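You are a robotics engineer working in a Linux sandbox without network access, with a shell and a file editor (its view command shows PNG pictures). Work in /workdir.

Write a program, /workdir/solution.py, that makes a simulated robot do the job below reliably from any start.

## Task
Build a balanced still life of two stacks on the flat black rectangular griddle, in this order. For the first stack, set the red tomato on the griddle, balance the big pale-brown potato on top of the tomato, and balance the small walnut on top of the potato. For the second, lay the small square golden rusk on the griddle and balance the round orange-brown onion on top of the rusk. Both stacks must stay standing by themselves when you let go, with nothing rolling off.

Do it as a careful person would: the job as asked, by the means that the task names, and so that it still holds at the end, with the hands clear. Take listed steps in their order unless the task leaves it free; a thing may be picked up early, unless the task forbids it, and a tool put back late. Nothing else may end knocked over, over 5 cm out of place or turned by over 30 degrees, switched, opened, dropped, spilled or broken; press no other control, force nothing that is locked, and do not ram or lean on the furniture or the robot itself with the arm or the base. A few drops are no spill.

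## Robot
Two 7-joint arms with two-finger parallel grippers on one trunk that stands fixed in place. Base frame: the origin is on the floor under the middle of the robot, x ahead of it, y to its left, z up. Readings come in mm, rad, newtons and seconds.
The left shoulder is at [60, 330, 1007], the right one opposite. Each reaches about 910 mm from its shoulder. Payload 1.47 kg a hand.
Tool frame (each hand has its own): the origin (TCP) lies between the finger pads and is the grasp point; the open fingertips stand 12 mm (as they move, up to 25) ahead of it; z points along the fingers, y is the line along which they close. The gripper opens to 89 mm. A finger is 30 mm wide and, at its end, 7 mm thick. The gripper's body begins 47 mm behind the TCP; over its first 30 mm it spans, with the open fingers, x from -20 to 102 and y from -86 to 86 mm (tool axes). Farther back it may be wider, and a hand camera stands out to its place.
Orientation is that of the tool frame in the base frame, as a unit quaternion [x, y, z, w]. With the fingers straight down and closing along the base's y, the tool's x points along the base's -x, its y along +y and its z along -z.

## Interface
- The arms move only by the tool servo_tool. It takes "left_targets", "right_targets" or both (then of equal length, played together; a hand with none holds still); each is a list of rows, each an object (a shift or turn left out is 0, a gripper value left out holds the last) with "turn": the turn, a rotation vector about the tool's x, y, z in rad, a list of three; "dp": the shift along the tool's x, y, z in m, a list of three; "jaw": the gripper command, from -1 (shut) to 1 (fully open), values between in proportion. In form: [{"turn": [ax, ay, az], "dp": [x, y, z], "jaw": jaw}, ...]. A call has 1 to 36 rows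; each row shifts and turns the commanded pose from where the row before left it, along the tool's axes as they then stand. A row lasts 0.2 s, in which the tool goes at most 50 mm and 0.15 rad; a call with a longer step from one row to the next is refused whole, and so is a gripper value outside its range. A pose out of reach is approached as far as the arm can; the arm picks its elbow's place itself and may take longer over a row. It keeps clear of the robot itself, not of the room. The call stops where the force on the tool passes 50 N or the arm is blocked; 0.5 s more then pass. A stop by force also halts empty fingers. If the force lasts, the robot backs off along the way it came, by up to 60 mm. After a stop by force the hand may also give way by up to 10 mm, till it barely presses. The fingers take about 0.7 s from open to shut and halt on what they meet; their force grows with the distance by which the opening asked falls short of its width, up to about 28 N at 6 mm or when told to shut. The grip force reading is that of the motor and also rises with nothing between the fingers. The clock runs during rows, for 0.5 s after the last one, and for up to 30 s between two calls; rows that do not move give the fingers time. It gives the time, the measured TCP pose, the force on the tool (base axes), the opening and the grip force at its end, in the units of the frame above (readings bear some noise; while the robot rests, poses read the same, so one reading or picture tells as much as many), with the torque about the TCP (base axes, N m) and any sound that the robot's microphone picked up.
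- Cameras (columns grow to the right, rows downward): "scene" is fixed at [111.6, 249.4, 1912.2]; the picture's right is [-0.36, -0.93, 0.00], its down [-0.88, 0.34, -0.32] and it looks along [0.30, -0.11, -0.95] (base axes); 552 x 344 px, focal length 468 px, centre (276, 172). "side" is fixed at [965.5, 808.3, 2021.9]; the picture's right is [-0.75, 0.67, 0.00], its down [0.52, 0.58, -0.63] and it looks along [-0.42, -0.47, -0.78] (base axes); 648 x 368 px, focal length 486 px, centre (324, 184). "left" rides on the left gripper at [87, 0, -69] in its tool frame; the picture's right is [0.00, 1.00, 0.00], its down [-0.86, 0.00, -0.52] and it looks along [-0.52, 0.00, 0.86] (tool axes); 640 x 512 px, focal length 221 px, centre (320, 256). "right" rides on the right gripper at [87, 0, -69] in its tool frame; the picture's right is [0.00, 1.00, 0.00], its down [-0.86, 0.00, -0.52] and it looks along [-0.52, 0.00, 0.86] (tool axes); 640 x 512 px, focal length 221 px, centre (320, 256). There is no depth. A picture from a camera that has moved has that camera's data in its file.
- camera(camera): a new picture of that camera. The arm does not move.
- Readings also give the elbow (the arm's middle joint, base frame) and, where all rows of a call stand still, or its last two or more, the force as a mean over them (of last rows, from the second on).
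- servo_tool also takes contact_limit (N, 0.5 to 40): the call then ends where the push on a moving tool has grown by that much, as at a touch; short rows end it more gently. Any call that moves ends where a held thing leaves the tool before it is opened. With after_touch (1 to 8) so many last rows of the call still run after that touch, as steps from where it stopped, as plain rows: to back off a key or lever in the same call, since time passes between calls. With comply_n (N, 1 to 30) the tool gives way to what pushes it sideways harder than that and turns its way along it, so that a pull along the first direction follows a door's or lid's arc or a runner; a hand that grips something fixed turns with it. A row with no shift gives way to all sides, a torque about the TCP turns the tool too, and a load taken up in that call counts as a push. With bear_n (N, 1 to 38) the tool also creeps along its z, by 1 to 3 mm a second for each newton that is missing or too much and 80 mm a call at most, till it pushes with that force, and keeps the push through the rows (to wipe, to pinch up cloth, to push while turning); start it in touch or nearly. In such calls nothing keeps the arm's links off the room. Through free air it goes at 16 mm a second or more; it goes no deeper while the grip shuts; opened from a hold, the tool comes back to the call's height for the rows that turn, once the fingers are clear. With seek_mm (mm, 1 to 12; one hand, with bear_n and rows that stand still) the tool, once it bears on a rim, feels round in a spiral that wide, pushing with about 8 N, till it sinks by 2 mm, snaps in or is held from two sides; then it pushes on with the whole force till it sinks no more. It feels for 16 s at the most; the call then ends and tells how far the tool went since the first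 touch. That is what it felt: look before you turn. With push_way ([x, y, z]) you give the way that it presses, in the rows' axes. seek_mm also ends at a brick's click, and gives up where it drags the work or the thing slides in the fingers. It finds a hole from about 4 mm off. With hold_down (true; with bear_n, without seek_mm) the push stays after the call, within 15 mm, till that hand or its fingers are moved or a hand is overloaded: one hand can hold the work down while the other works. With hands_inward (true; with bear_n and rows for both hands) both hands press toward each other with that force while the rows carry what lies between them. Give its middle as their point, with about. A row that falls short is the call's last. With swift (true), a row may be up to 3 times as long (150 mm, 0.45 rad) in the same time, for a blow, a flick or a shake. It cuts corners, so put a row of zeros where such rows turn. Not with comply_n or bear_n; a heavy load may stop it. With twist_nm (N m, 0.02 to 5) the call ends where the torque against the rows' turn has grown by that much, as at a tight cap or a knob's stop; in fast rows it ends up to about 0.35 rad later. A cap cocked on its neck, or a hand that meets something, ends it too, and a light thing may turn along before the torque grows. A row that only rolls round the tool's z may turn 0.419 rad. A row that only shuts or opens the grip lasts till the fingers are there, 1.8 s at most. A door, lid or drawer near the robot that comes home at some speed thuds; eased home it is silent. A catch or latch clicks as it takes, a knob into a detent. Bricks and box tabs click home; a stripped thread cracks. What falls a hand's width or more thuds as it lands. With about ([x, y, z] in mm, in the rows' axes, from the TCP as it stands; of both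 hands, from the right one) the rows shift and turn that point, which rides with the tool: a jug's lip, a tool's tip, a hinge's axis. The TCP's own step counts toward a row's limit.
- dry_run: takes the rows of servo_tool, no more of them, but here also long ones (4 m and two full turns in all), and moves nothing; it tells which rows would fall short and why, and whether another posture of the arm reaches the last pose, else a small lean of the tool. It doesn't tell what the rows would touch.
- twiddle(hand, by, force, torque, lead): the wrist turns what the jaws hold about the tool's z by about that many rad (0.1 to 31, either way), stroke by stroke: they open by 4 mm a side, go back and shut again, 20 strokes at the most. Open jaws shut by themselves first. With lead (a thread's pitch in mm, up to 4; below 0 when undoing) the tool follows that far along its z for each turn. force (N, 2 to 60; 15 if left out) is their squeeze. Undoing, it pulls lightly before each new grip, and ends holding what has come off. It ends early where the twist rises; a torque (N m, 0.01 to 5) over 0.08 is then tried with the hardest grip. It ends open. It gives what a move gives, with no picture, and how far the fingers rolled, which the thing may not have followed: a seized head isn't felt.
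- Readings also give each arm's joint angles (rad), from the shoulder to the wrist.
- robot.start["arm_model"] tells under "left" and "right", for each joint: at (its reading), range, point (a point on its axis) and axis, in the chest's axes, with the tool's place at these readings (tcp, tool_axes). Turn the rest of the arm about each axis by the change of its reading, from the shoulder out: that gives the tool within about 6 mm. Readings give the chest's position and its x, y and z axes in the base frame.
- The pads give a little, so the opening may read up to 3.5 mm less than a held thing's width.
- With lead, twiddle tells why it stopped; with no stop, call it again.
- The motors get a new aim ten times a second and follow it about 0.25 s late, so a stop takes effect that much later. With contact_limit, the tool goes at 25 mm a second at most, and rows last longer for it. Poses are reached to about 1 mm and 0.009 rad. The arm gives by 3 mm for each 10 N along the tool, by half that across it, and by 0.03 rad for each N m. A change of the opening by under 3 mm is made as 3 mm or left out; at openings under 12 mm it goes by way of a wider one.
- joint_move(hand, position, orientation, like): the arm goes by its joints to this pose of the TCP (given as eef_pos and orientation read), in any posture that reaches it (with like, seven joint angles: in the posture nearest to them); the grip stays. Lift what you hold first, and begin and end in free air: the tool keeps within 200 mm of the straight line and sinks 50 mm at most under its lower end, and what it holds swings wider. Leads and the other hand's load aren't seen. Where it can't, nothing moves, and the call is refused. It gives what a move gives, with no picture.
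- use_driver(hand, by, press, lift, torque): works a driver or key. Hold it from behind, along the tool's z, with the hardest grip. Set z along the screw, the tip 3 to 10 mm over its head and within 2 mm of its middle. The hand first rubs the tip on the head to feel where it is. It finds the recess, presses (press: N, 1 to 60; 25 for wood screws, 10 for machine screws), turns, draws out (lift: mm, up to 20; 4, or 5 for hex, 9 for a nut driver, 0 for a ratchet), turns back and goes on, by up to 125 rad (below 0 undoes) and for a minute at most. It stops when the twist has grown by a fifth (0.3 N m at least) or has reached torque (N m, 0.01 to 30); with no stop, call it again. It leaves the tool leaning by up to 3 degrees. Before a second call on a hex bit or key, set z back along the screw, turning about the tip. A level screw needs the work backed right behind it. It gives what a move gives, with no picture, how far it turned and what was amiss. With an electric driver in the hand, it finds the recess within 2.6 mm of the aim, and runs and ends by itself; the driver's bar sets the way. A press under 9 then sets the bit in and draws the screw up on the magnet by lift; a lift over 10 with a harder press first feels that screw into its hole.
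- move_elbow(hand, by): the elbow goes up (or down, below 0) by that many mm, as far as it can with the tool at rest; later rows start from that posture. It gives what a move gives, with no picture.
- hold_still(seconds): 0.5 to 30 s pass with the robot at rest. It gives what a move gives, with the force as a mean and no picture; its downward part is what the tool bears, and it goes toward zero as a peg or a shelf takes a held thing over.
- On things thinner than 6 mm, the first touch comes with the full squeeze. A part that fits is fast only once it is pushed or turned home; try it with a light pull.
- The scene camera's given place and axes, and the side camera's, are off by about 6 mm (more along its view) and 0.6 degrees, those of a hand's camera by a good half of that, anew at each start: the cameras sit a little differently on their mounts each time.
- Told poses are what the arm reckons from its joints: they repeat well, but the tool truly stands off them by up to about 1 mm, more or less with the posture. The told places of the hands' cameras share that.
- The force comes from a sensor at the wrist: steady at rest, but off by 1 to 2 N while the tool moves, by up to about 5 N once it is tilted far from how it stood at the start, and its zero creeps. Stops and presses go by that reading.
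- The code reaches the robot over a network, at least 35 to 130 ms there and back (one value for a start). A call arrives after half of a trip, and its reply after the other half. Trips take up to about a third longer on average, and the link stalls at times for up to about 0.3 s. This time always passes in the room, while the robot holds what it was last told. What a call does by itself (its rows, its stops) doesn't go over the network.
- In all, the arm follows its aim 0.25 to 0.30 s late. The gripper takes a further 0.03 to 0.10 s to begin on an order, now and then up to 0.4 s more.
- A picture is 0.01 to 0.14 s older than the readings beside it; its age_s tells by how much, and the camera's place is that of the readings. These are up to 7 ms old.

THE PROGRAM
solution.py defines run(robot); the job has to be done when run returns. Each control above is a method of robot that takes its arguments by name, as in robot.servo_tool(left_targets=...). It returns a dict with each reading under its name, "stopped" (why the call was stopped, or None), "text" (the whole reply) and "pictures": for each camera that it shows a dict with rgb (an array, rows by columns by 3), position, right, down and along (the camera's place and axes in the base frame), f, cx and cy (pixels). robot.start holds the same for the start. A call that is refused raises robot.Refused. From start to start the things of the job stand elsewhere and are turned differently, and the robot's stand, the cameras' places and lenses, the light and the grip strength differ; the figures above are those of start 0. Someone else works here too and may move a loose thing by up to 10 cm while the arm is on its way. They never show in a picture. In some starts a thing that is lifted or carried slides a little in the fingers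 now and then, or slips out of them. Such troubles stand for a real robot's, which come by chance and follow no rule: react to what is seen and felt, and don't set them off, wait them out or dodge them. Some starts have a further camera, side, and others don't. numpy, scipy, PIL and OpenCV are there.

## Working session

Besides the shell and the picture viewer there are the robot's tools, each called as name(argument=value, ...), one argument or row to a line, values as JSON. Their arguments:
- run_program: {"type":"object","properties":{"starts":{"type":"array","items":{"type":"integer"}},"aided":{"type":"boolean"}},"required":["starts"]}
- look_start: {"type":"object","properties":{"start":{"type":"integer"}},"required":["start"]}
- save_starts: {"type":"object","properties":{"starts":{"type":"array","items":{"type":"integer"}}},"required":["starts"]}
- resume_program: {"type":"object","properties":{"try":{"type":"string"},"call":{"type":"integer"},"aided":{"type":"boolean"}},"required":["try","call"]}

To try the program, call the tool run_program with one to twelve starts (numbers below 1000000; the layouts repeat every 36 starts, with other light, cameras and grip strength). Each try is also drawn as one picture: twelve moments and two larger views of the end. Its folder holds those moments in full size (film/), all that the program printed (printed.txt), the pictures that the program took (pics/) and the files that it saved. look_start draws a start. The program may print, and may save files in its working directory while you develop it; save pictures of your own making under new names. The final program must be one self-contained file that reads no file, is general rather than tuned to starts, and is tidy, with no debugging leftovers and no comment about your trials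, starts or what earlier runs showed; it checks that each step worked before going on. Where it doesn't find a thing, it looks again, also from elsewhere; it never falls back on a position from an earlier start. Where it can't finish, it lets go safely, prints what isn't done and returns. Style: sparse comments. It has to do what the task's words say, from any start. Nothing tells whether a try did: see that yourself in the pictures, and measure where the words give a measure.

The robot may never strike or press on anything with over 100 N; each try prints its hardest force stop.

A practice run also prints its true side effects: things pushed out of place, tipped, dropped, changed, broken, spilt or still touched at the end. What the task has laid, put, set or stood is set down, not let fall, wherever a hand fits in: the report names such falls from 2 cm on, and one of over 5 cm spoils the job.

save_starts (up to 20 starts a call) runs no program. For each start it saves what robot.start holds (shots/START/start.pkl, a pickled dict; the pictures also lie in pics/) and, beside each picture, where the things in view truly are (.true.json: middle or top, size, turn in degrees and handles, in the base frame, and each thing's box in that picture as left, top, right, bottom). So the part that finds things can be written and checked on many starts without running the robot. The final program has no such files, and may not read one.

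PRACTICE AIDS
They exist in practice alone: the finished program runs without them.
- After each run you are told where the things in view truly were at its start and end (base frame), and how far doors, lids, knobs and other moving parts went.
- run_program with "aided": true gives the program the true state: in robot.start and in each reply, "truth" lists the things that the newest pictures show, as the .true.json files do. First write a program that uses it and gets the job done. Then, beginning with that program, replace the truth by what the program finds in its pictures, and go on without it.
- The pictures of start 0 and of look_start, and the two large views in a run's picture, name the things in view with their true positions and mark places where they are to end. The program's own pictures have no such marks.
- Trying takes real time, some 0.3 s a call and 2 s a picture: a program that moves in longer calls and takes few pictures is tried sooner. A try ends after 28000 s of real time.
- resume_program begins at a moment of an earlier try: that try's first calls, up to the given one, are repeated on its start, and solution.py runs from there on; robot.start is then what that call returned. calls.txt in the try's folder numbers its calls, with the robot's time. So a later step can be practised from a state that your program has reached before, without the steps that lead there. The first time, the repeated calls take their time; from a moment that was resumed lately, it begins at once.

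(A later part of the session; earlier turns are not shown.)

```bash
cd /workdir/dev; cat src/e_find.py src/f_fit.py src/g_room.py
```

```text
# ---------------------------------------------------------------- finding the things

@dataclass
class Blob:
    camera: Camera
    ray: np.ndarray
    width: float
    mismatch: float

    def doubt(self, thing, place):
        """How badly this blob fits the thing if it stands at that place."""
        offset = place - self.camera.frame.pos
        distance = max(offset @ self.ray, 1.0)
        aside = np.linalg.norm(offset - distance * self.ray) / (5 + 0.012 * distance)
        return self.mismatch + aside ** 2 + (np.log(self.width * distance / thing.width) / 0.15) ** 2

    def points_at(self, track):
        return np.linalg.norm(np.cross(track.frame.pos - self.camera.frame.pos, self.ray)) < 0.4 * track.thing.width

    def on_plane(self, height):
        origin = self.camera.frame.pos
        return origin + self.ray * (height - origin[2]) / min(self.ray[2], -0.05)


def colour_mask(thing, view, leeway=0.0):
    hue, saturation, chroma = view.colours()
    mask = ((hue > thing.hues[0] - leeway) & (hue < thing.hues[1] + leeway) & (chroma > 9)
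            & (saturation > (0.55 - 0.015 * leeway) * thing.saturation))
    return cv2.morphologyEx(mask.astype(np.uint8), cv2.MORPH_OPEN, np.ones((3, 3), np.uint8))


def find_blobs(thing, view):
    count, labels, stats, _ = cv2.connectedComponentsWithStats(colour_mask(thing, view), connectivity=4)
    edges = cv2.morphologyEx(np.pad(view.unhidden, 1), cv2.MORPH_GRADIENT, np.ones((3, 3)))[1:-1, 1:-1]
    hue, saturation, _ = view.colours()
    blobs = []
    for k in np.flatnonzero(stats[1:, cv2.CC_STAT_AREA] >= 20) + 1:
        rows, columns = np.nonzero(labels == k)
        if edges[rows, columns].sum() > 0.35 * np.sqrt(len(rows)):
            continue
        hull = cv2.convexHull(np.c_[columns, rows].astype(np.int32))
        area = cv2.contourArea(hull) + cv2.arcLength(hull, True) / 2
        rays = view.camera.rays(np.c_[columns, rows])
        solid = (rays @ view.camera.frame.rot[:, 2]) ** 3 / view.camera.f ** 2
        ray = unit(solid @ rays)
        spread = np.linalg.eigvalsh(np.cov(rays.T, aweights=solid))
        mismatch = (((np.median(hue[rows, columns]) - thing.hue) / 2.2) ** 2
                    + ((np.median(saturation[rows, columns]) - thing.saturation) / 0.06) ** 2
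                    + (max(0.0, np.sqrt(spread[2] / max(spread[1], 1e-12)) - 1.6) / 0.2) ** 2
                    + (max(0.0, 0.85 - len(rows) / area) / 0.08) ** 2)
        if mismatch < 20:
            blobs.append(Blob(view.camera, ray, 2 * np.sqrt(solid.mean() * area / np.pi), mismatch))
    return blobs


def crossing(blobs):
    origins = [b.camera.frame.pos for b in blobs]
    across = [np.eye(3) - np.outer(b.ray, b.ray) for b in blobs]
    return np.linalg.solve(sum(across) + 1e-6 * np.eye(3), sum(a @ o for a, o in zip(across, origins)))


def backing(thing, blobs, place):
    """Sums over the views how well each bears out the thing at that place."""
    best = {}
    for blob in blobs:
        best[blob.camera] = max(best.get(blob.camera, 0.0), 1 - blob.doubt(thing, place) / 22)
    return sum(best.values())


def gather_blobs(things, views):
    blobs = {thing: [] for thing in things}
    for view, thing in product(views, things):
        blobs[thing] += find_blobs(thing, view)
    return blobs


def counter_height(blobs):
    """The level on which the things stand, from those that two views agree on."""
    levels = []
    for thing, own in blobs.items():
        places = [crossing(pair) for pair in combinations(own, 2) if abs(pair[0].ray @ pair[1].ray) < 0.99]
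        scores = [backing(thing, own, place) for place in places]
        if scores and max(scores) > 1.1:
            levels.append(places[int(np.argmax(scores))][2] - thing.rest_height)
    return float(np.median(levels)) if len(levels) >= 2 else None


def likeliest_places(blobs, ground, taken=()):
    """Gives each thing the free place that the views bear out best, the surest first."""
    guesses = []
    for thing, own in blobs.items():
        for blob in own:
            place = blob.on_plane(ground + thing.rest_height)
            guesses.append((backing(thing, own, place), thing, place))
    places = {}
    for score, thing, place in sorted(guesses, key=lambda guess: -guess[0]):
        free = all(np.linalg.norm(place - other) > 28 for other in [*taken, *places.values()])
        if score > 0.45 and free and thing not in places:
            places[thing] = place
    return places


# ---------------------------------------------------------------- exact poses from outlines

@dataclass
class Outline:
    camera: Camera
    rays: np.ndarray
    share: float


def trace(thing, view, frame, others, slack):
    """The free part of the thing's outline, looked for within slack of that frame."""
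    depth = view.camera.frame.to_inner(frame.pos)[2]
    if depth < 50:
        return None
    scale = view.camera.f / depth
    body = [frame.to_outer(thing.shape)]
    free = view.unhidden & (1 - view.cover(others, 3)) & view.cover(body, int(slack * scale) + 7)
    free[[0, -1]], free[:, [0, -1]] = 0, 0
    count, labels = cv2.connectedComponents(colour_mask(thing, view, 7.0) & free, connectivity=4)
    overlap = np.bincount(labels[view.cover(body) > 0], minlength=count + 1)[1:]
    if overlap.max() < 25:
        return None
    blob = (labels == overlap.argmax() + 1).astype(np.uint8)
    contour = max(cv2.findContours(blob, cv2.RETR_EXTERNAL, cv2.CHAIN_APPROX_NONE)[0], key=len)[:, 0]
    smooth = ndimage.gaussian_filter1d(contour.astype(float), 2.5, axis=0, mode="wrap")
    outward = unit((np.roll(smooth, 1, axis=0) - np.roll(smooth, -1, axis=0))[:, ::-1] * [1, -1] + 1e-9)
    offsets = np.arange(-5, 5.01, 0.25)
    probes = (smooth[:, None] + offsets[:, None] * outward[:, None]).astype(np.float32)
    warmth = cv2.remap(view.balanced() @ np.float32([1, 0, -1]), probes, None, cv2.INTER_LINEAR)
    fall = -ndimage.gaussian_filter(warmth, (1.0, 2.5), order=(0, 1), mode=("wrap", "nearest")) * 4
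    peak = offsets[fall.argmax(1)]
    weight = np.maximum(fall - 0.5 * fall.max(1, keepdims=True), 0) * (abs(offsets - peak[:, None]) < 2) + 1e-9
    edge = smooth + outward * (weight @ offsets / weight.sum(1))[:, None]
    good = (fall.max(1) > 3.5) & (abs(peak) < 3.6) & (cv2.erode(free, np.ones((5, 5)))[tuple(contour.T[::-1])] > 0)
    if good.sum() < 15:
        return None
    hull = cv2.convexHull(edge[good].astype(np.float32))
    inset = np.array([cv2.pointPolygonTest(hull, tuple(point), True) for point in edge[good]])
    points = edge[good][inset < 0.6 + 0.3 * scale]
    share = min(1.0, len(points) / (2.8 * thing.width * scale))
    return Outline(view.camera, view.camera.sights(points[::len(points) // 130 + 1]), share)


class Track:
    """One stay of a thing at one place: its outlines, the frame that fits them and what was expected."""

    def __init__(self, thing, frame, spread, outlines=()):
        self.thing, self.frame, self.expected = thing, frame, frame
        self.spread, self.outlines = np.array(spread), list(outlines)
        self.cost = self.error = np.inf

    @property
    def body(self):
        return self.frame.to_outer(self.thing.shape)

    @property
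    def skin(self):
        return self.frame.to_outer(self.thing.skin)

    def misfit(self, outline):
        """How far the outline lies outside the body, with its slopes by pose and by lens error."""
        camera, rays = outline.camera.frame, outline.rays
        local = camera.to_inner(self.body)
        flat = local[:, :2] / np.maximum(local[:, 2:], 1.0)
        rim = local[cv2.convexHull(flat.astype(np.float32), returnPoints=False)[:, 0]]
        along = np.roll(rim, -1, axis=0) - rim
        normals = unit(np.cross(along, rim) + 1e-12)
        nearest = (rays @ normals.T).argmax(1)
        rim, along, normals = rim[nearest], along[nearest], normals[nearest]
        across = np.cross(rays, normals)
        touch = rim + along * np.clip(-(rim * across).sum(1) / ((along * across).sum(1) + 1e-9), 0, 1)[:, None]
        pixel = touch[:, 2] / outline.camera.f
        error = (rays * normals).sum(1) * np.linalg.norm(touch, axis=1) - outline.camera.arm.lens_error[6] * pixel
        outward = normals @ camera.rot.T
        lever = camera.to_outer(touch) - self.frame.pos
        return error, np.c_[-outward, np.cross(outward, lever), normals, np.cross(touch, normals), -pixel]

    def equations(self, softness):
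        """Robust normal equations; each picture may be shifted and swollen a little by itself."""
        offset = np.r_[self.frame.pos - self.expected.pos, turn_of(self.frame.rot @ self.expected.rot.T)]
        matrix, vector = np.zeros((13, 13)), np.zeros(13)
        matrix[:6, :6], vector[:6] = np.diag(self.spread ** -2.0), offset / self.spread ** 2
        self.cost, errors = vector[:6] @ offset, []
        for outline in self.outlines:
            error, slopes = self.misfit(outline)
            pixel = -slopes[:, 12].mean()
            noise = np.hypot(0.17, 0.15 * pixel)
            worth = 20 * outline.share / len(error) / noise ** 2
            own = slopes[:, [6, 7, 12]] * [0.35 + 0.1 * pixel, 0.35 + 0.1 * pixel, 0.2]
            rest = error
            for scale in (softness + 0.6 + noise, softness + 1.6 * noise):
                weight = worth / (1 + (rest / scale) ** 2)
                solver = np.linalg.solve(own.T * weight @ own + np.eye(3), own.T * weight)
                rest = error - own @ (solver @ error)
            matrix += slopes.T * weight @ (slopes - own @ (solver @ slopes))
            vector += slopes.T * weight @ rest
            self.cost += worth * scale ** 2 * np.log1p((rest / scale) ** 2).sum() + np.sum((solver @ error) ** 2)
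            errors.append(np.percentile(abs(rest), 70) / noise)
        self.error = np.median(errors) if errors else np.inf
        return matrix, vector

    def fit(self, softening=(6, 3, 2, 1, 0.5, 0.2, 0, 0, 0)):
        for softness in softening:
            matrix, vector = self.equations(softness)
            self.frame = self.frame.nudged(-np.linalg.solve(matrix[:6, :6], vector[:6]))
        self.equations(0)
        return self


def calibrate(arm, tracks):
    """Fits the hand camera's error together with the poses of the things that it has seen."""
    for softness in (2, 1, 0.5, 0.2, 0, 0):
        matrix, vector, parts = np.diag(LENS_SPREAD ** -2), arm.lens_error / LENS_SPREAD ** 2, []
        for track in tracks:
            m, v = track.equations(softness)
            parts.append(np.linalg.solve(m[:6, :6], np.c_[m[:6, 6:], v[:6]]))
            matrix += m[6:, 6:] - m[6:, :6] @ parts[-1][:, :7]
            vector += v[6:] - m[6:, :6] @ parts[-1][:, 7]
        step = -np.linalg.solve(matrix, vector)
        arm.lens_error = arm.lens_error + step
        for track, part in zip(tracks, parts):
            track.frame = track.frame.nudged(-part @ np.r_[step, 1])


def best_of(thing, place, outlines, turns, spread):
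    nearest = sorted(outlines, key=lambda o: np.linalg.norm(o.camera.told.pos - place) / np.sqrt(o.share))[:5]
    tracks = [Track(thing, Frame(place, rot), spread, nearest).fit((5, 2, 1, 0.5)) for rot in turns]
    tracks = sorted(tracks, key=lambda track: track.cost)[:4 + len(turns) // 30]
    return min((Track(thing, Frame(place, track.expected.rot), spread, outlines).fit() for track in tracks),
               key=lambda track: track.cost)


def upright_pose(thing, place, outlines, height_spread):
    turns = [yawed(angle) for angle in np.arange(18) * np.pi / 9]
    return best_of(thing, place, outlines, turns, [30, 30, height_spread, thing.wobble, thing.wobble, 1.0])


def resting_pose(thing, place, outlines, tumbled):
    """Upright, unless another pose fits clearly better; less is asked if the thing may have tumbled."""
    upright = upright_pose(thing, place, outlines, 2.5)
    if upright.error < 1.15 and not tumbled:
        return upright
    turns = [yawed(k * np.pi / 4) @ turned(swing(way, UP)) for way in directions(36) for k in range(8)]
    lying = best_of(thing, place, outlines, turns, [30, 30, 30, 1, 1, 1])
    return lying if lying.cost < (0.9 if tumbled else 0.7) * upright.cost - 8 else upright


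# ---------------------------------------------------------------- the counter and what stands on it

def depth_points(view, others, floor):
    """Points that this view and its neighbours agree on, by a sweep of level planes."""
    def pinhole(camera):
        return np.c_[camera.f * np.eye(3, 2), np.r_[camera.centre, 1]] @ camera.frame.rot.T

    def mean(image):
        return cv2.blur(image, (7, 7))

    own, seen = cv2.split(view.shades()[::2, ::2])
    own_mean = mean(own)
    own_spread = mean(own * own) - own_mean ** 2
    eye, to_ray = view.camera.frame.pos, np.linalg.inv(pinhole(view.camera)) @ np.diag([2, 2, 1])
    drops = 1 / np.linspace(1 / (eye[2] - floor + 900), 1 / (eye[2] - floor - 230), 90)
    scores = np.zeros((len(drops), *own.shape), np.float32)
    neighbours = [(pinhole(other.camera), other.camera.frame.pos, other.shades()) for other in others]
    for score, drop in zip(scores, drops):
        count = np.zeros_like(own)
        for to_pixel, other_eye, shades in neighbours:
            warp = to_pixel @ (drop * np.eye(3) - np.outer(eye - other_eye, UP)) @ to_ray
            shade, shown = cv2.split(cv2.warpPerspective(
                shades, warp, own.shape[::-1], flags=cv2.INTER_LINEAR | cv2.WARP_INVERSE_MAP))
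            shade_mean, shown = mean(shade), mean(shown) > 0.999
            spread = own_spread + mean(shade * shade) - shade_mean ** 2
            likeness = 2 * (mean(shade * own) - shade_mean * own_mean) / (spread + 2e-4)
            score += shown * np.maximum(likeness / (1 + 4 * (shade_mean - own_mean) ** 2), 0) ** 2
            count += shown
        score /= np.maximum(count, 2.5)
    best, top = scores.argmax(0), scores.max(0)
    scores[abs(np.arange(len(drops))[:, None, None] - best) <= 4] = 0
    rows, columns = np.nonzero((top > 0.5) & (scores.max(0) < 0.8 * top) & (mean(seen) > 0.999))
    rays = view.camera.rays(2 * np.c_[columns, rows])
    steep = rays[:, 2] < -0.35
    return eye + rays[steep] * (drops[best[rows, columns]][steep] / -rays[steep, 2])[:, None]


def tall_points(views, floor, ignored, cell=7.0):
    """Columns for everything that stands higher than the griddle, where two views bear it out."""
    corner, count = np.mean([view.eye[:2] for view in views], axis=0) - 100 * cell, 200
    heights = np.zeros((len(views), count, count))
    for height, view in zip(heights, views):
        others = sorted(views, key=lambda other: np.linalg.norm(other.eye - view.eye))
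        points = depth_points(view, others[1:5], floor)
        cells = ((points[:, :2] - corner) // cell).astype(int)
        inside = ((cells >= 0) & (cells < count)).all(1)
        np.maximum.at(height, tuple(cells[inside].T), points[inside, 2] - floor)
    height = np.sort(heights, axis=0)[-2]
    tops = np.dstack([corner + (np.indices(height.shape).transpose(1, 2, 0) + 0.5) * cell, floor + height])
    tall = height > 42
    tall[tall] = ~ignored(tops[tall])
    labels, _ = ndimage.label(tall, np.ones((3, 3)))
    tall &= np.bincount(labels.ravel())[labels] > 5

    # Plain surfaces give no depth, so gaps between tall points count as nearly as tall.
    radius = np.hypot(*np.mgrid[-18:19, -18:19]) * cell
    gaps = ndimage.binary_closing(tall, radius[10:-10, 10:-10] < 58) & ~tall
    tops[gaps, 2] = floor + ndimage.grey_dilation(height * tall, structure=-0.45 * radius)[gaps]
    solid = tall | gaps
    walls = solid & ~ndimage.binary_erosion(solid, iterations=4)
    columns = (tops[walls][::2, None] - np.arange(18, 240, 18)[:, None] * UP).reshape(-1, 3)
    return np.vstack([tops[solid], columns[columns[:, 2] > floor + 10]])


def ridge_map(views, plane):
    """Per point of a level grid, how much brighter it is than its neighbours, and how many views show it."""
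    ridges, count = np.zeros((2, *plane.shape[:2]), np.float32)
    for view in views:
        pixels = view.camera.project(plane).astype(np.float32)
        shade, shown = cv2.split(cv2.remap(view.shades(), pixels, None, cv2.INTER_LINEAR))
        shown = cv2.erode(shown, np.ones((5, 5))) > 0.999
        ridge = -cv2.Laplacian(cv2.GaussianBlur(shade, (0, 0), 0.7), cv2.CV_32F, ksize=3)
        ridges += shown * ridge / (abs(ridge) + 0.1)
        count += shown
    return ridges / (count + 0.5), count


def find_griddle(views, floor, middle, cell=2.0, span=460):
    """Fits the rim, a thin bright line on all four sides; gives the griddle's frame, or None."""
    steps = (np.arange(span) - span / 2) * cell
    x, y = np.meshgrid(middle[0] + steps, middle[1] + steps)
    ridges, _ = ridge_map(views, np.dstack([x, y, np.full_like(x, floor + GRIDDLE[2])]))
    half = np.round((GRIDDLE[:2] / 2 - 2) / cell).astype(int)
    best, found = 0.3, None
    for angle in np.radians(np.arange(0, 180, 0.5)):
        rot = yawed(angle)[:2, :2]
        warp = np.c_[rot, (np.eye(2) - rot) @ [span / 2, span / 2]]
        own = cv2.warpAffine(ridges, warp, (span, span), flags=cv2.INTER_LINEAR | cv2.WARP_INVERSE_MAP)
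        ends = cv2.dilate(cv2.blur(own, (1, 2 * half[1] - 7)), np.ones((1, 3)))
        sides = cv2.dilate(cv2.blur(own, (2 * half[0] - 7, 1)), np.ones((3, 1)))
        score = np.prod([np.maximum(np.roll(edge, sign * by, axis), 0) for sign in (1, -1)
                         for edge, by, axis in ((ends, half[0], 1), (sides, half[1], 0))], axis=0)
        score = cv2.blur(score, (3, 3))
        if score.max() ** 0.25 > best:
            row, column = np.unravel_index(score.argmax(), score.shape)
            best = score.max() ** 0.25
            found = Frame(np.r_[middle[:2] + rot @ steps[[column, row]], floor], yawed(angle))
    return found


def rim_shows(view, griddle):
    """Whether the rim lies where it is expected, as far as this view shows it."""
    if view.eye[2] < griddle.pos[2] + 100:
        return True
    x, y = np.meshgrid(np.arange(-220.0, 221, 2), np.arange(-110.0, 111, 2))
    ridges, count = ridge_map([view], griddle.to_outer(np.dstack([x, y, np.full_like(x, GRIDDLE[2])])))
    for quarter in range(4):
        strip, shown = (np.rot90(image, quarter)[4:9, 10:-10] for image in (ridges, count))
        shown = shown.all(0)
        if shown.sum() > 45 and strip[:, shown].mean(1).max() < 0.1:
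            return False
    return True


@dataclass
class Load:
    thing: Thing
    grip: Frame            # the thing's frame in the tool's
    underside: np.ndarray
    gap: float
    track: Track = None
    final: bool = True     # bound for its place in the stack
    remote: bool = False   # to be laid out of the way
    sure: bool = True      # the grip is known well
    landing: bool = False
    rounds: int = 0


class Room:
    """What is known of the counter, and how close the arm comes to it."""

    def __init__(self, arm, floor):
        self.arm, self.floor = arm, floor
        self.griddle, self.tall, self.tracks = None, np.zeros((0, 3)), {}

    def food_or_robot(self, points):
        shoulder = self.arm.shoulder
        known = np.hypot(points[:, 0] - shoulder[0], abs(points[:, 1]) - abs(shoulder[1])) < 130
        for thing, track in self.tracks.items():
            known |= thing.distance(track.frame.to_inner(points)) < 24
        return known

    def on_griddle(self, place, margin=0.0):
        return bool(self.griddle) and (abs(self.griddle.to_inner(place)[:2]) < GRIDDLE[:2] / 2 - margin).all()

    def ground(self, place):
        return self.floor + GRIDDLE_FLOOR * self.on_griddle(place)

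    def obstacles(self, *but):
        points = [self.tall] + [track.skin for thing, track in self.tracks.items() if thing not in but]
        if self.griddle:
            corners = np.array([[1, 1, 2], [-1, 1, 2], [-1, -1, 2], [1, -1, 2]]) * GRIDDLE / 2
            rim = np.vstack([np.linspace(a, b, 70) for a, b in zip(corners, np.roll(corners, 1, axis=0))])
            points += [self.griddle.to_outer(rim * size) for size in ([1, 1, 1], [1, 1, 0.5], [0.98, 0.96, 0.9])]
        return np.vstack(points)

    def hidden(self, thing, place, eye):
        """Whether something stands in the line of sight to the thing."""
        around, back = self.obstacles(thing) - place, unit(eye - place)
        in_line = np.linalg.norm(np.cross(around, back), axis=1) < thing.width / 2
        return (in_line & (around @ back > 0) & (around[:, 2] > 0)).any()

    def clearance(self, tool, gap, points, load=None):
        """Least distance from the hand and the arm to the points; a load's counts double."""
        boxes = hand_boxes(gap)
        local = tool.to_inner(points)
        local = local[(abs(local - [30, 0, -115]) < [120, 130, 215]).all(1)]
        outside = np.maximum(boxes[:, 0] - local[:, None], local[:, None] - boxes[:, 1])
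        distances = [np.linalg.norm(np.maximum(outside, 0), axis=2) + np.minimum(outside.max(2), 0)]
        distances.append(tool.to_outer(box_corners(boxes[6:]))[..., 2] - self.floor - GRIDDLE_FLOOR)
        if load:
            near = local[np.linalg.norm(local - load.grip.pos, axis=1) < 70]
            distances.append(2 * load.thing.distance(load.grip.to_inner(near)))
        wrist = self.arm.wrist(tool)
        joints = [self.arm.shoulder, self.arm.elbow(wrist), wrist, tool.moved(z=-247).pos]
        high = points[points[:, 2] > self.floor + 90]
        for a, b in zip(joints, joints[1:]):
            share = np.clip((high - a) @ (b - a) / ((b - a) @ (b - a)), 0, 1)
            distances.append(np.linalg.norm(high - a - share[:, None] * (b - a), axis=1) - 65)
        return min(d.min(initial=40.0) for d in distances)
```

```bash
cd /workdir/dev; cat src/h_plan.py; cat drv.py drop.py flip.py
```

```text
# ---------------------------------------------------------------- planning

@dataclass
class Grip:
    rot: np.ndarray        # the tool's axes
    hold: tuple            # how far off the middle along the tool's x, and how much shallower than usual
    spare: float           # how much wider than the thing the fingers open
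    underside: np.ndarray = None

    def on(self, thing, frame, ground):
        """The tool frame for this grip, the width between the pads, and how much wider the thing is beyond."""
        rot = self.rot
        centre = frame.to_outer(thing.mass_centre) + self.hold[0] * rot[:, 0]
        local = (frame.to_outer(np.vstack([thing.shape, thing.skin])) - centre) @ rot
        band = local[abs(local[:, 0]) < 15]
        corner = abs(rot[2, :2]) @ [15.5, (np.ptp(band[:, 1]) + self.spare) / 2 + 7]
        past = min((centre[2] - ground - 5.0 - corner) / -rot[2, 2], max(9.0, 0.2 * thing.width) - self.hold[1])
        between = np.append(band[band[:, 2] < past - 1, 1], 0.0)
        width = np.ptp(between)
        tool = Frame(centre + rot @ [0, between.min() + width / 2, past - fingertip(width)], rot)
        return tool, width, np.ptp(band[:, 1]) - width


def resting_frame(load, point, normal, yaw):
    """The load's frame when it rests on that flat with its centre of mass right above the point."""
    thing = load.thing
    rot = turned(swing(UP, normal)) @ yawed(yaw) @ turned(swing(load.underside, -UP))
    height = -((thing.shape - thing.mass_centre) @ rot.T @ normal).min() / normal[2]
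    return Frame(point + UP * height - rot @ thing.mass_centre, rot)


def staging(tool):
    """Beside and above the tool frame, so that the camera sees past the load."""
    return tool.shifted(35.0 * UP - 55.0 * level(heading(tool.rot[:, 0])))


def cheapest(options, extra_cost, limit=np.inf):
    """The best of (cost, option) pairs; the slow extra cost is worked out only where it can matter."""
    best = None
    for cost, option in sorted(options, key=lambda pair: pair[0]):
        if cost >= limit:
            break
        cost += extra_cost(option, limit - cost)
        if cost < limit:
            limit, best = cost, option
    return (np.inf if best is None else limit), best


class Planner:
    """Chooses grips, places, ways and points of view."""

    def __init__(self, room):
        self.room, self.arm, self.failed, self.tilted = room, room.arm, [], []

    def strain(self, tool):
        tried = sum(distance < 40 and angle < 0.3 for distance, angle in map(tool.apart, self.failed))
        return self.arm.strain(tool) + 4.0 * tried

    def crowding(self, tools, gap, points, margin=MARGIN):
        if not all(map(self.arm.reaches, tools)):
            return np.inf
        least = min(self.room.clearance(tool, gap, points) for tool in tools)
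        return (max(0.0, 24 - least) / 8) ** 2 if least > margin else np.inf

    def free_spot(self, thing, remote=False):
        """A flat on the griddle far from its rim and from everything else; handy, or else out of the way."""
        grid = np.array(list(product(range(-150, 151, 10), range(-40, 41, 10), [GRIDDLE_FLOOR])))
        spots = self.room.griddle.to_outer(grid)
        reach, leeway = (750, 90) if remote else (350, 170)
        cost = (np.maximum(abs(grid[:, 0]) - 110, 0) / 20) ** 2 + (grid[:, 1] / 30) ** 2
        cost += ((np.linalg.norm(spots - self.arm.shoulder, axis=1) - reach) / leeway) ** 2
        neighbours = [(track.frame.pos[None], 175 if self.room.on_griddle(track.frame.pos) else 130)
                      for other, track in self.room.tracks.items() if other is not thing]
        for points, berth in neighbours + [(self.room.tall, 130)]:
            distance = np.linalg.norm(spots[:, None, :2] - points[:, :2], axis=2).min(1, initial=berth)
            cost += ((berth - distance) / 30) ** 2 + (np.maximum(berth - distance - 85, 0) / 5) ** 2
        return spots[cost.argmin()], UP

    def goal_cost(self, thing, goal, on_base):
        """A top on a base should be level; a sloping one below should slope across the arm."""
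        if not thing.seats or thing.lean(goal) > 0.3:
            return 0.0
        slope = thing.top(goal)[1] * [1, 1, 0]
        if on_base:
            return (np.linalg.norm(slope) / 0.06) ** 2
        return (slope @ level(self.arm.bearing(goal.pos)) / 0.1) ** 2

    def best_yaw(self, load, flat, base, start, limit=np.inf):
        """The cost and the turn with which to set the load down on that flat."""
        hand = box_corners(hand_boxes(load.gap + 12))
        points, options = self.room.obstacles(load.thing, base), []
        for yaw in np.arange(24) * np.pi / 12:
            goal = resting_frame(load, *flat, yaw)
            tool = goal @ load.grip.inverse()
            if tool.to_outer(hand)[..., 2].min() > flat[0][2] + (-3.0 if base else 1.5):
                cost = self.strain(tool) + self.goal_cost(load.thing, goal, base) + 0.15 * start.apart(tool)[1]
                options.append((cost, (yaw, tool)))
            elif not base:
                break

        def extra_cost(option, _):
            tool = option[1]
            return self.crowding([tool, tool.moved(z=-70), staging(tool)], load.gap + 16, points)

        cost, best = cheapest(options, extra_cost, limit)
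        return cost, best and best[0]

    def futile(self, thing, down, underside):
        """How often the thing has been turned at least that far that way, and has rolled back."""
        ways = [way for other, old, way in self.tilted if other is thing and old @ down > 0.97]
        turn = angle_between(down, underside)
        return sum(turn + angle_between(underside, way) < angle_between(down, way) + 0.15 for way in ways)

    def grasp(self, thing, flat, base, rough=False, margin=MARGIN):
        """A grip from which the thing can also be set down well, or None.

        A rough grip may be wide, askew or off centre, and may turn the thing only part of the way onto a foot.
        """
        frame, points = self.room.tracks[thing].frame, self.room.obstacles(thing)
        body, ground = frame.to_outer(thing.shape), self.room.ground(frame.pos)
        yaws = np.radians(np.arange(360))
        widths = np.array([np.ptp(body @ level(yaw + np.pi / 2)) for yaw in yaws])
        narrower = np.minimum(np.roll(widths, 6), np.roll(widths, -6))
        twisting = (widths - narrower).clip(0) + (widths - widths.min()) / 8
        styles = product(ROUGH_ROLLS, ROUGH_HOLDS, [11]) if rough else product([0], [(0, 0)], [16, 10])
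        options = []
        for (roll, *style), k, tilt in product(styles, (widths.argmin() + np.arange(0, 360, 10)) % 360, GRIP_TILTS):
            grip = Grip(tool_axes(yaws[k], tilt) @ turned([roll, 0, 0]), *style)
            tool, width, bulge = grip.on(thing, frame, ground)
            if bulge < 1.2 and width < (FULL_GAP - 10 if rough else widths.min() + 11):
                cost = self.strain(tool) + 2 * twisting[k] + (16 - grip.spare) / 4 + np.hypot(*grip.hold) / 4
                options.append((cost + 2 * abs(roll), (grip, tool, width)))
        turns = [(left * (12 + 24 * self.futile(thing, -frame.rot[2], way)), way)
                 for left, way in thing.undersides(frame, rough)]

        def extra_cost(option, limit):
            grip, tool, width = option
            cost = self.crowding([tool.moved(z=z) for z in (0, -35, -75)], width + grip.spare, points, margin)

            def landing_cost(underside, left):
                load = Load(thing, tool.inverse() @ frame, underside, width)
                return self.best_yaw(load, flat, base, tool, left)[0]

            landing, grip.underside = cheapest(turns, landing_cost, limit - cost) if cost < limit else (0.0, None)
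            return cost + landing

        best = cheapest(options, extra_cost)[1]
        if best and rough:
            self.tilted.append((thing, -frame.rot[2], best[0].underside))
        return best and best[0]

    def lift(self, load):
        """Where to lift the load to: straight up, or aslant if something hangs over it."""
        start, points = self.arm.aim, self.room.obstacles()
        ways = [(0.0, 30 * UP), (0.5, 30 * start.rot[:, 2] / start.rot[2, 2])]
        ways += [(1.0, 30 * UP + 25 * level(k * np.pi / 4)) for k in range(8)]

        def extra_cost(way, _):
            tools = [start.shifted(share * way) for share in (0.25, 0.5, 0.75, 1.0)]
            lacks = [max(0.0, 12 - self.room.clearance(tool, load.gap, points, load)) for tool in tools]
            return np.sum(np.square(lacks)) / 30 + 9 * (not self.arm.reaches(tools[-1]))

        return start.shifted(cheapest(ways, extra_cost)[1])

    def route(self, goal, gap, load):
        """A low way to the goal that keeps clear, or at least does not close in on anything."""
        points, start = self.room.obstacles(), self.arm.aim
        ends = [(end.pos, self.room.clearance(end, gap, points, load) - 1) for end in (start, goal)]
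        low, high = sorted([start.pos[2], goal.pos[2]])
        options = [((high - low) / 2 if load else 0.0, [start, goal])]
        for height in np.arange(low + 10, self.room.floor + 400, 15):
            corners = [self.arm.within_reach(end.at_height(height)) for end in (start, goal) if height > end.pos[2]]
            if height > high:
                options.append((height - low, [start, *corners, goal]))
            elif start.pos[2] < height:
                for share in (0.0, 0.6, 0.85) if load else (0.0,):
                    via = [self.arm.between(start, goal, [share])[0].at_height(height)] if share else []
                    mean = height - low + (1 - share) * (high - height) / 2 * bool(load)
                    options.append((mean + 5, [start, *corners, *filter(self.arm.reaches, via), goal]))
            elif height > high - 40:
                options.append((height - low, [start, *corners, goal]))

        def extra_cost(way, limit):
            cost = 0.0
            for a, b in zip(way, way[1:]):
                distance, angle = a.apart(b)
                for tool in self.arm.between(a, b, np.linspace(0, 1, int(distance / 18 + angle / 0.13) + 3)):
                    wanted = min(28, *(least + 0.15 * np.linalg.norm(tool.pos - pos) for pos, least in ends))
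                    lack = (wanted - self.room.clearance(tool, gap, points, load)) / max(wanted, 4)
                    cost = max(cost, 12 * max(0.0, lack) ** 2 if lack < 0.7 else np.inf)
                    if cost >= limit:
                        return np.inf
            return cost

        best = cheapest([(height / (30 if load else 250), way) for height, way in options], extra_cost)[1]
        if best is None:
            raise Setback("there is no clear way")
        return best[1:]

    def vantage(self, thing, place, slant, earlier, load):
        """A clear tool frame from which the place is seen at about that slant, and unlike before."""
        options, points = [], self.room.obstacles()
        outward = self.arm.bearing(place)
        for spin, tilt, down, right, distance in product(np.arange(-2, 2.1, 0.5), (-0.4, 0, 0.35, 0.65, 0.9),
                                                         (0.0,) if load else (0.0, 0.5), (-0.55, 0, 0.55), (165, 250)):
            rot = tool_axes(outward + spin, tilt)
            sight = rot @ unit(np.array([-down, right, 1.0]))
            tool = Frame(place - distance * sight - rot @ CAMERA_IN_TOOL, rot)
            if tool.pos[2] > self.room.floor + 90 + 15 * bool(load):
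                cost = (3 * abs(np.arccos(-sight[2]) - slant) + 0.2 * self.strain(tool) + distance / 120
                        + 0.3 * self.arm.aim.apart(tool)[1] + 0.3 * abs(right))
                for view in earlier:
                    cost += 1.5 * max(0.0, sight @ unit(place - view.eye)) ** 4 + np.sum(view.tool.rot * rot) / 6
                options.append((cost, tool))

        def extra_cost(tool, _):
            if self.room.clearance(tool, FULL_GAP, points, load) < 28:
                return np.inf
            return 2.0 * self.room.hidden(thing, place, tool.to_outer(CAMERA_IN_TOOL))

        best = cheapest(options, extra_cost)[1]
        if best is None:
            raise Setback(f"there is no way to look at the {thing.name}")
        return best

    def overhead(self, place, height, least_tilt=0.0):
        """A tool frame high above the counter that has the place in its picture."""
        out = level(self.arm.bearing(place))
        place = place + out * max(0.0, 260 - (place - self.arm.shoulder) @ out)
        for tilt in np.arange(least_tilt, 0.95, 0.05):
            rot = tool_axes(heading(out), tilt)
            sight = rot @ unit(np.array([-0.1, 0, 1]))
            eye = place + sight * (place[2] - self.room.floor - height) / -sight[2]
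            tool = Frame(eye - rot @ CAMERA_IN_TOOL, rot)
            if np.linalg.norm(self.arm.wrist(tool) - self.arm.shoulder) < WRIST_REACH[1]:
                break
        return self.arm.within_reach(tool)



# ======== practice driver (logging only, plus optional injected drops)
import pickle, time, traceback
np.set_printoptions(precision=1, suppress=True, linewidth=200)
_NAMES=dict(tomato='tomato',potato='potato',walnut='walnut',rusk='hard rusk',onion='onion')
_TR={}; _PICS=[]; _J=[None]; _LOG=open('log.txt','w'); _T0=time.time()
def _tilt(F): return np.degrees(np.arccos(np.clip(F.rot[2,2],-1,1)))
def _log(*a):
    j=_J[0]; print('%4.0f %4.0f'%(time.time()-_T0, j.arm.reply['clock'] if j and j.arm else 0),*a,file=_LOG,flush=True)
def _look(self):
    r=self.robot.camera(camera=self.side); p=dict(r['pictures'][self.side])
    for t in r.get('truth') or []: _TR[t['name']]=t
    p.update(J=self.reading('joint angles'),held=_J[0].load and _J[0].load.thing.name,pos=self.tool.pos,R=self.tool.rot,gap=self.gap,truth=r.get('truth'),side=self.side,tag=traceback.extract_stack()[-2].name,lens=self.lens_error.copy(),clock=self.reply['clock'])
    v=View(p,self); v.n=len(_PICS); p.pop('rgb'); _PICS.append(p); return v
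Arm.look=_look
def _err(thing,F):
    t=_TR.get(_NAMES[thing.name])
    if not t: return 'at %s yaw %d tilt %d'%(F.pos,np.degrees(F.yaw),_tilt(F))
    return 'at %s err %s dyaw %d tilt %d/%d'%(F.pos.round(),F.pos-t['centre'],np.degrees(wrap(F.yaw-np.radians(t['yaw']))),_tilt(F),t['tilt'])
def _wrap(cls,name,after):
    f=getattr(cls,name)
    def g(self,*a,**k):
        try: r=f(self,*a,**k)
        except Exception as e:
            if not hasattr(e,'told'): _log(name,'SETBACK',e if isinstance(e,Setback) else 'BUG '+traceback.format_exc()); e.told=1
            raise
        m=after(self,r,*a,**k)
        if m: _log(name,m)
        return r
    setattr(cls,name,g)
def _trk(j,t):
    k=j.room.tracks.get(t); return '%s none'%t.name if k is None else '%s %s n%d e%.2f'%(t.name,_err(t,k.frame),len(k.outlines),k.error)
def _sv(j,r):
    pickle.dump(dict(tall=j.room.tall,truth=dict(_TR),griddle=j.room.griddle and (j.room.griddle.pos,j.room.griddle.rot)),open('room.pkl','wb'))
    g=_TR.get('iron griddle'); G=j.room.griddle
    return 'griddle %s\n   '%(G and (G.pos-(g['centre'] if g else 0),round(np.degrees(G.yaw),1)),)+'\n   '.join(_trk(j,t) for t in j.things)
_wrap(Job,'first_look',lambda j,r:'%s floor %.1f %s'%(j.arm.side,j.room.floor,j.stretch.ravel()))
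_wrap(Job,'settle_levels',lambda j,r:'floor %.1f lens %s'%(j.room.floor,j.arm.lens_error*[1,1,1,1e3,1e3,1e3,10]))
_wrap(Job,'survey',_sv)
def _st(j,r,t,F):
    k=j.room.tracks.get(t); _PICS[-1]['study']=r and (t.name,k.frame.pos,k.frame.rot)
    return '#%d %s %s%s%s %s'%(len(_PICS)-1,r,_trk(j,t),' lean %d'%np.degrees(t.lean(k.frame)) if r else '',' LOST '+','.join(o.name for o in j.lost) if j.lost else '',_rel(t) if j.stands(t) else '')
_wrap(Job,'study',_st)
_wrap(Job,'presence',lambda j,r,t,v:r<0 and '#%d %s %s'%(v.n,r,_trk(j,t)))
_wrap(Job,'moved',lambda j,r,t,v:'#%d %s %s'%(v.n,r,_trk(j,t)))
_re=Arm.raise_elbow
def _e(a):
    e,t,c=a.reading('elbow'),a.tool,a.reply['clock']; _re(a)
    if a.reply['clock']!=c: _log('elbow',e.round(),a.reading('elbow')-e,'tool',a.tool.pos-t.pos,'%.3f %.1fs'%(t.apart(a.tool)[1],a.reply['clock']-c),a.reply['stopped'])
Arm.raise_elbow=_e
_wrap(Job,'weigh_up',lambda j,r,v:'#%d%s%s %s e%.2f sh %s grip %s F%.1f gap %.1f'%(v.n,' SLID'*bool(r),' UNSURE'*(not j.load.sure),_err(j.load.thing,v.tool@j.load.grip),j.load.track.error,' '.join('%.2f'%o.share for o in j.load.track.outlines),j.load.grip.pos,j.arm.reading('gripper_force'),j.arm.gap))
_wrap(Job,'touch_down',lambda j,r,g,o:'%s off %s F %s'%(r,j.arm.tool.pos-g.pos,(np.array(_FS),_FS.clear())[0]))
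_wrap(Job,'refind_griddle',lambda j,r:'%s'%j.room.griddle.pos)
for _n in ('travel','fetch','deliver','locate','pick','take_stock'): _wrap(Job,_n,lambda j,r,*a:None)
def _rel(t):
    a,b=_TR.get(_NAMES[t.name]),t.base and _TR.get(_NAMES[t.base.name])
    if not (a and b): return ''
    return 'REL %s yaw %d tilt %d/%d'%(yawed(-np.radians(b['yaw']))@(np.array(a['centre'])-b['centre']),np.degrees(wrap(np.radians(a['yaw']-b['yaw']))),a['tilt'],b['tilt'])
_release=Job.release
def _r(j): _log('release',j.load.thing.name,_rel(j.load.thing) if j.load.final else 'ASIDE'); _release(j)
Job.release=_r
def _gr(p,r,t,flat,b,rough=False,margin=2.5):
    F=p.room.tracks[t].frame
    return '%s%s '%(t.name,' ROUGH'*rough+' TIGHT'*(margin<0))+('NONE' if not r else 'spin %d tilt %d roll %d spare %d hold %s turn %d of %d flat %s'%(np.degrees(p.arm.split(Frame(F.pos,r.rot))[1]),np.degrees(np.arcsin(r.rot[2,0])),np.degrees(np.arcsin(r.rot[2,1])),r.spare,r.hold,np.degrees(np.linalg.norm(swing(-F.rot[2],r.underside))),np.degrees(t.lean(F)),flat[0]))
_wrap(Planner,'grasp',_gr)
_wrap(Planner,'lift',lambda p,r,l:np.linalg.norm((r.pos-p.arm.aim.pos)[:2])>1 and str(r.pos-p.arm.aim.pos))
_wrap(Planner,'route',lambda p,r,g,gap,load:load and len(r)>1 and 'from %d via %s -> %s'%(p.arm.aim.pos[2],[int(f.pos[2]) for f in r[:-1]],g.pos.round()))
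_wrap(Arm,'move',lambda a,r,g,*x,**k:(not r) and 'FAIL %s lean %s spin %.1f off %s J %s | %s'%(g.pos.round(),a.split(g)[0],a.split(g)[1],a.tool.pos-g.pos,a.reading('joint angles'),a.reply['stopped']))
_FS=[]
_sink=Arm.sink
def _s(self,by): f=_sink(self,by); _FS.append(f); return f
Arm.sink=_s
_wrap(Arm,'set_gap',lambda a,r,g,*x:'%.1f -> %.1f F %.1f'%(g,a.gap,a.reading('gripper_force')))
_init=Job.__init__
def _i(self,robot): _init(self,robot); _J[0]=self
Job.__init__=_i
_run=run
def run(robot):
    try: _run(robot)
    finally: import resource; _log('end MB',resource.getrusage(0).ru_maxrss//1024); pickle.dump(_PICS,open('pics.pkl','wb'))

# ---- injected drops: each thing is let go once, somewhere on its first carry
_DROP={'tomato':1,'potato':1,'walnut':1,'rusk':1,'onion':1}
_RNG=np.random.default_rng()
_play=Arm.play
def _p(self,rows,**o):
    j=_J[0]
    if j.load and _DROP.get(j.load.thing.name) and len(rows)>6 and 'dp' in rows[3] and np.linalg.norm(rows[3]['dp'])>.008:
        _DROP[j.load.thing.name]-=1; k=int(_RNG.integers(1,len(rows)-3)); rows=[dict(r) for r in rows[:k+3]]; rows[k]['jaw']=self.jaw(self.gap+12)
        _play(self,rows,**o); self.reply['stopped']='injected'; self.aim=self.tool; _log('INJECT drop',j.load.thing.name,self.tool.pos); return False
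    return _play(self,rows,**o)
Arm.play=_p

# ---- practice: on some starts the potato is first turned upside down, on the others drops are injected
_i2=Job.__init__; _f2=Job.fetch
def _i3(self,robot):
    _i2(self,robot)
    if int(round(robot.start['left_eef_pos'][0]*10))%2:
        _DROP.clear(); _log('FLIP mode'); self.things[1].feet=unit(np.array([[.18,-.11,.98]]))
    else: _DROP['walnut']=0
def _f3(self,t):
    if t.name=='potato' and t.feet[0,2]>0 and t in self.room.tracks and t.lean(self.room.tracks[t].frame)<.6:
        t.feet=-UP[None]; self.tries[t]=0; _log('FLIP done')
    return _f2(self,t)
Job.__init__=_i3; Job.fetch=_f3
```

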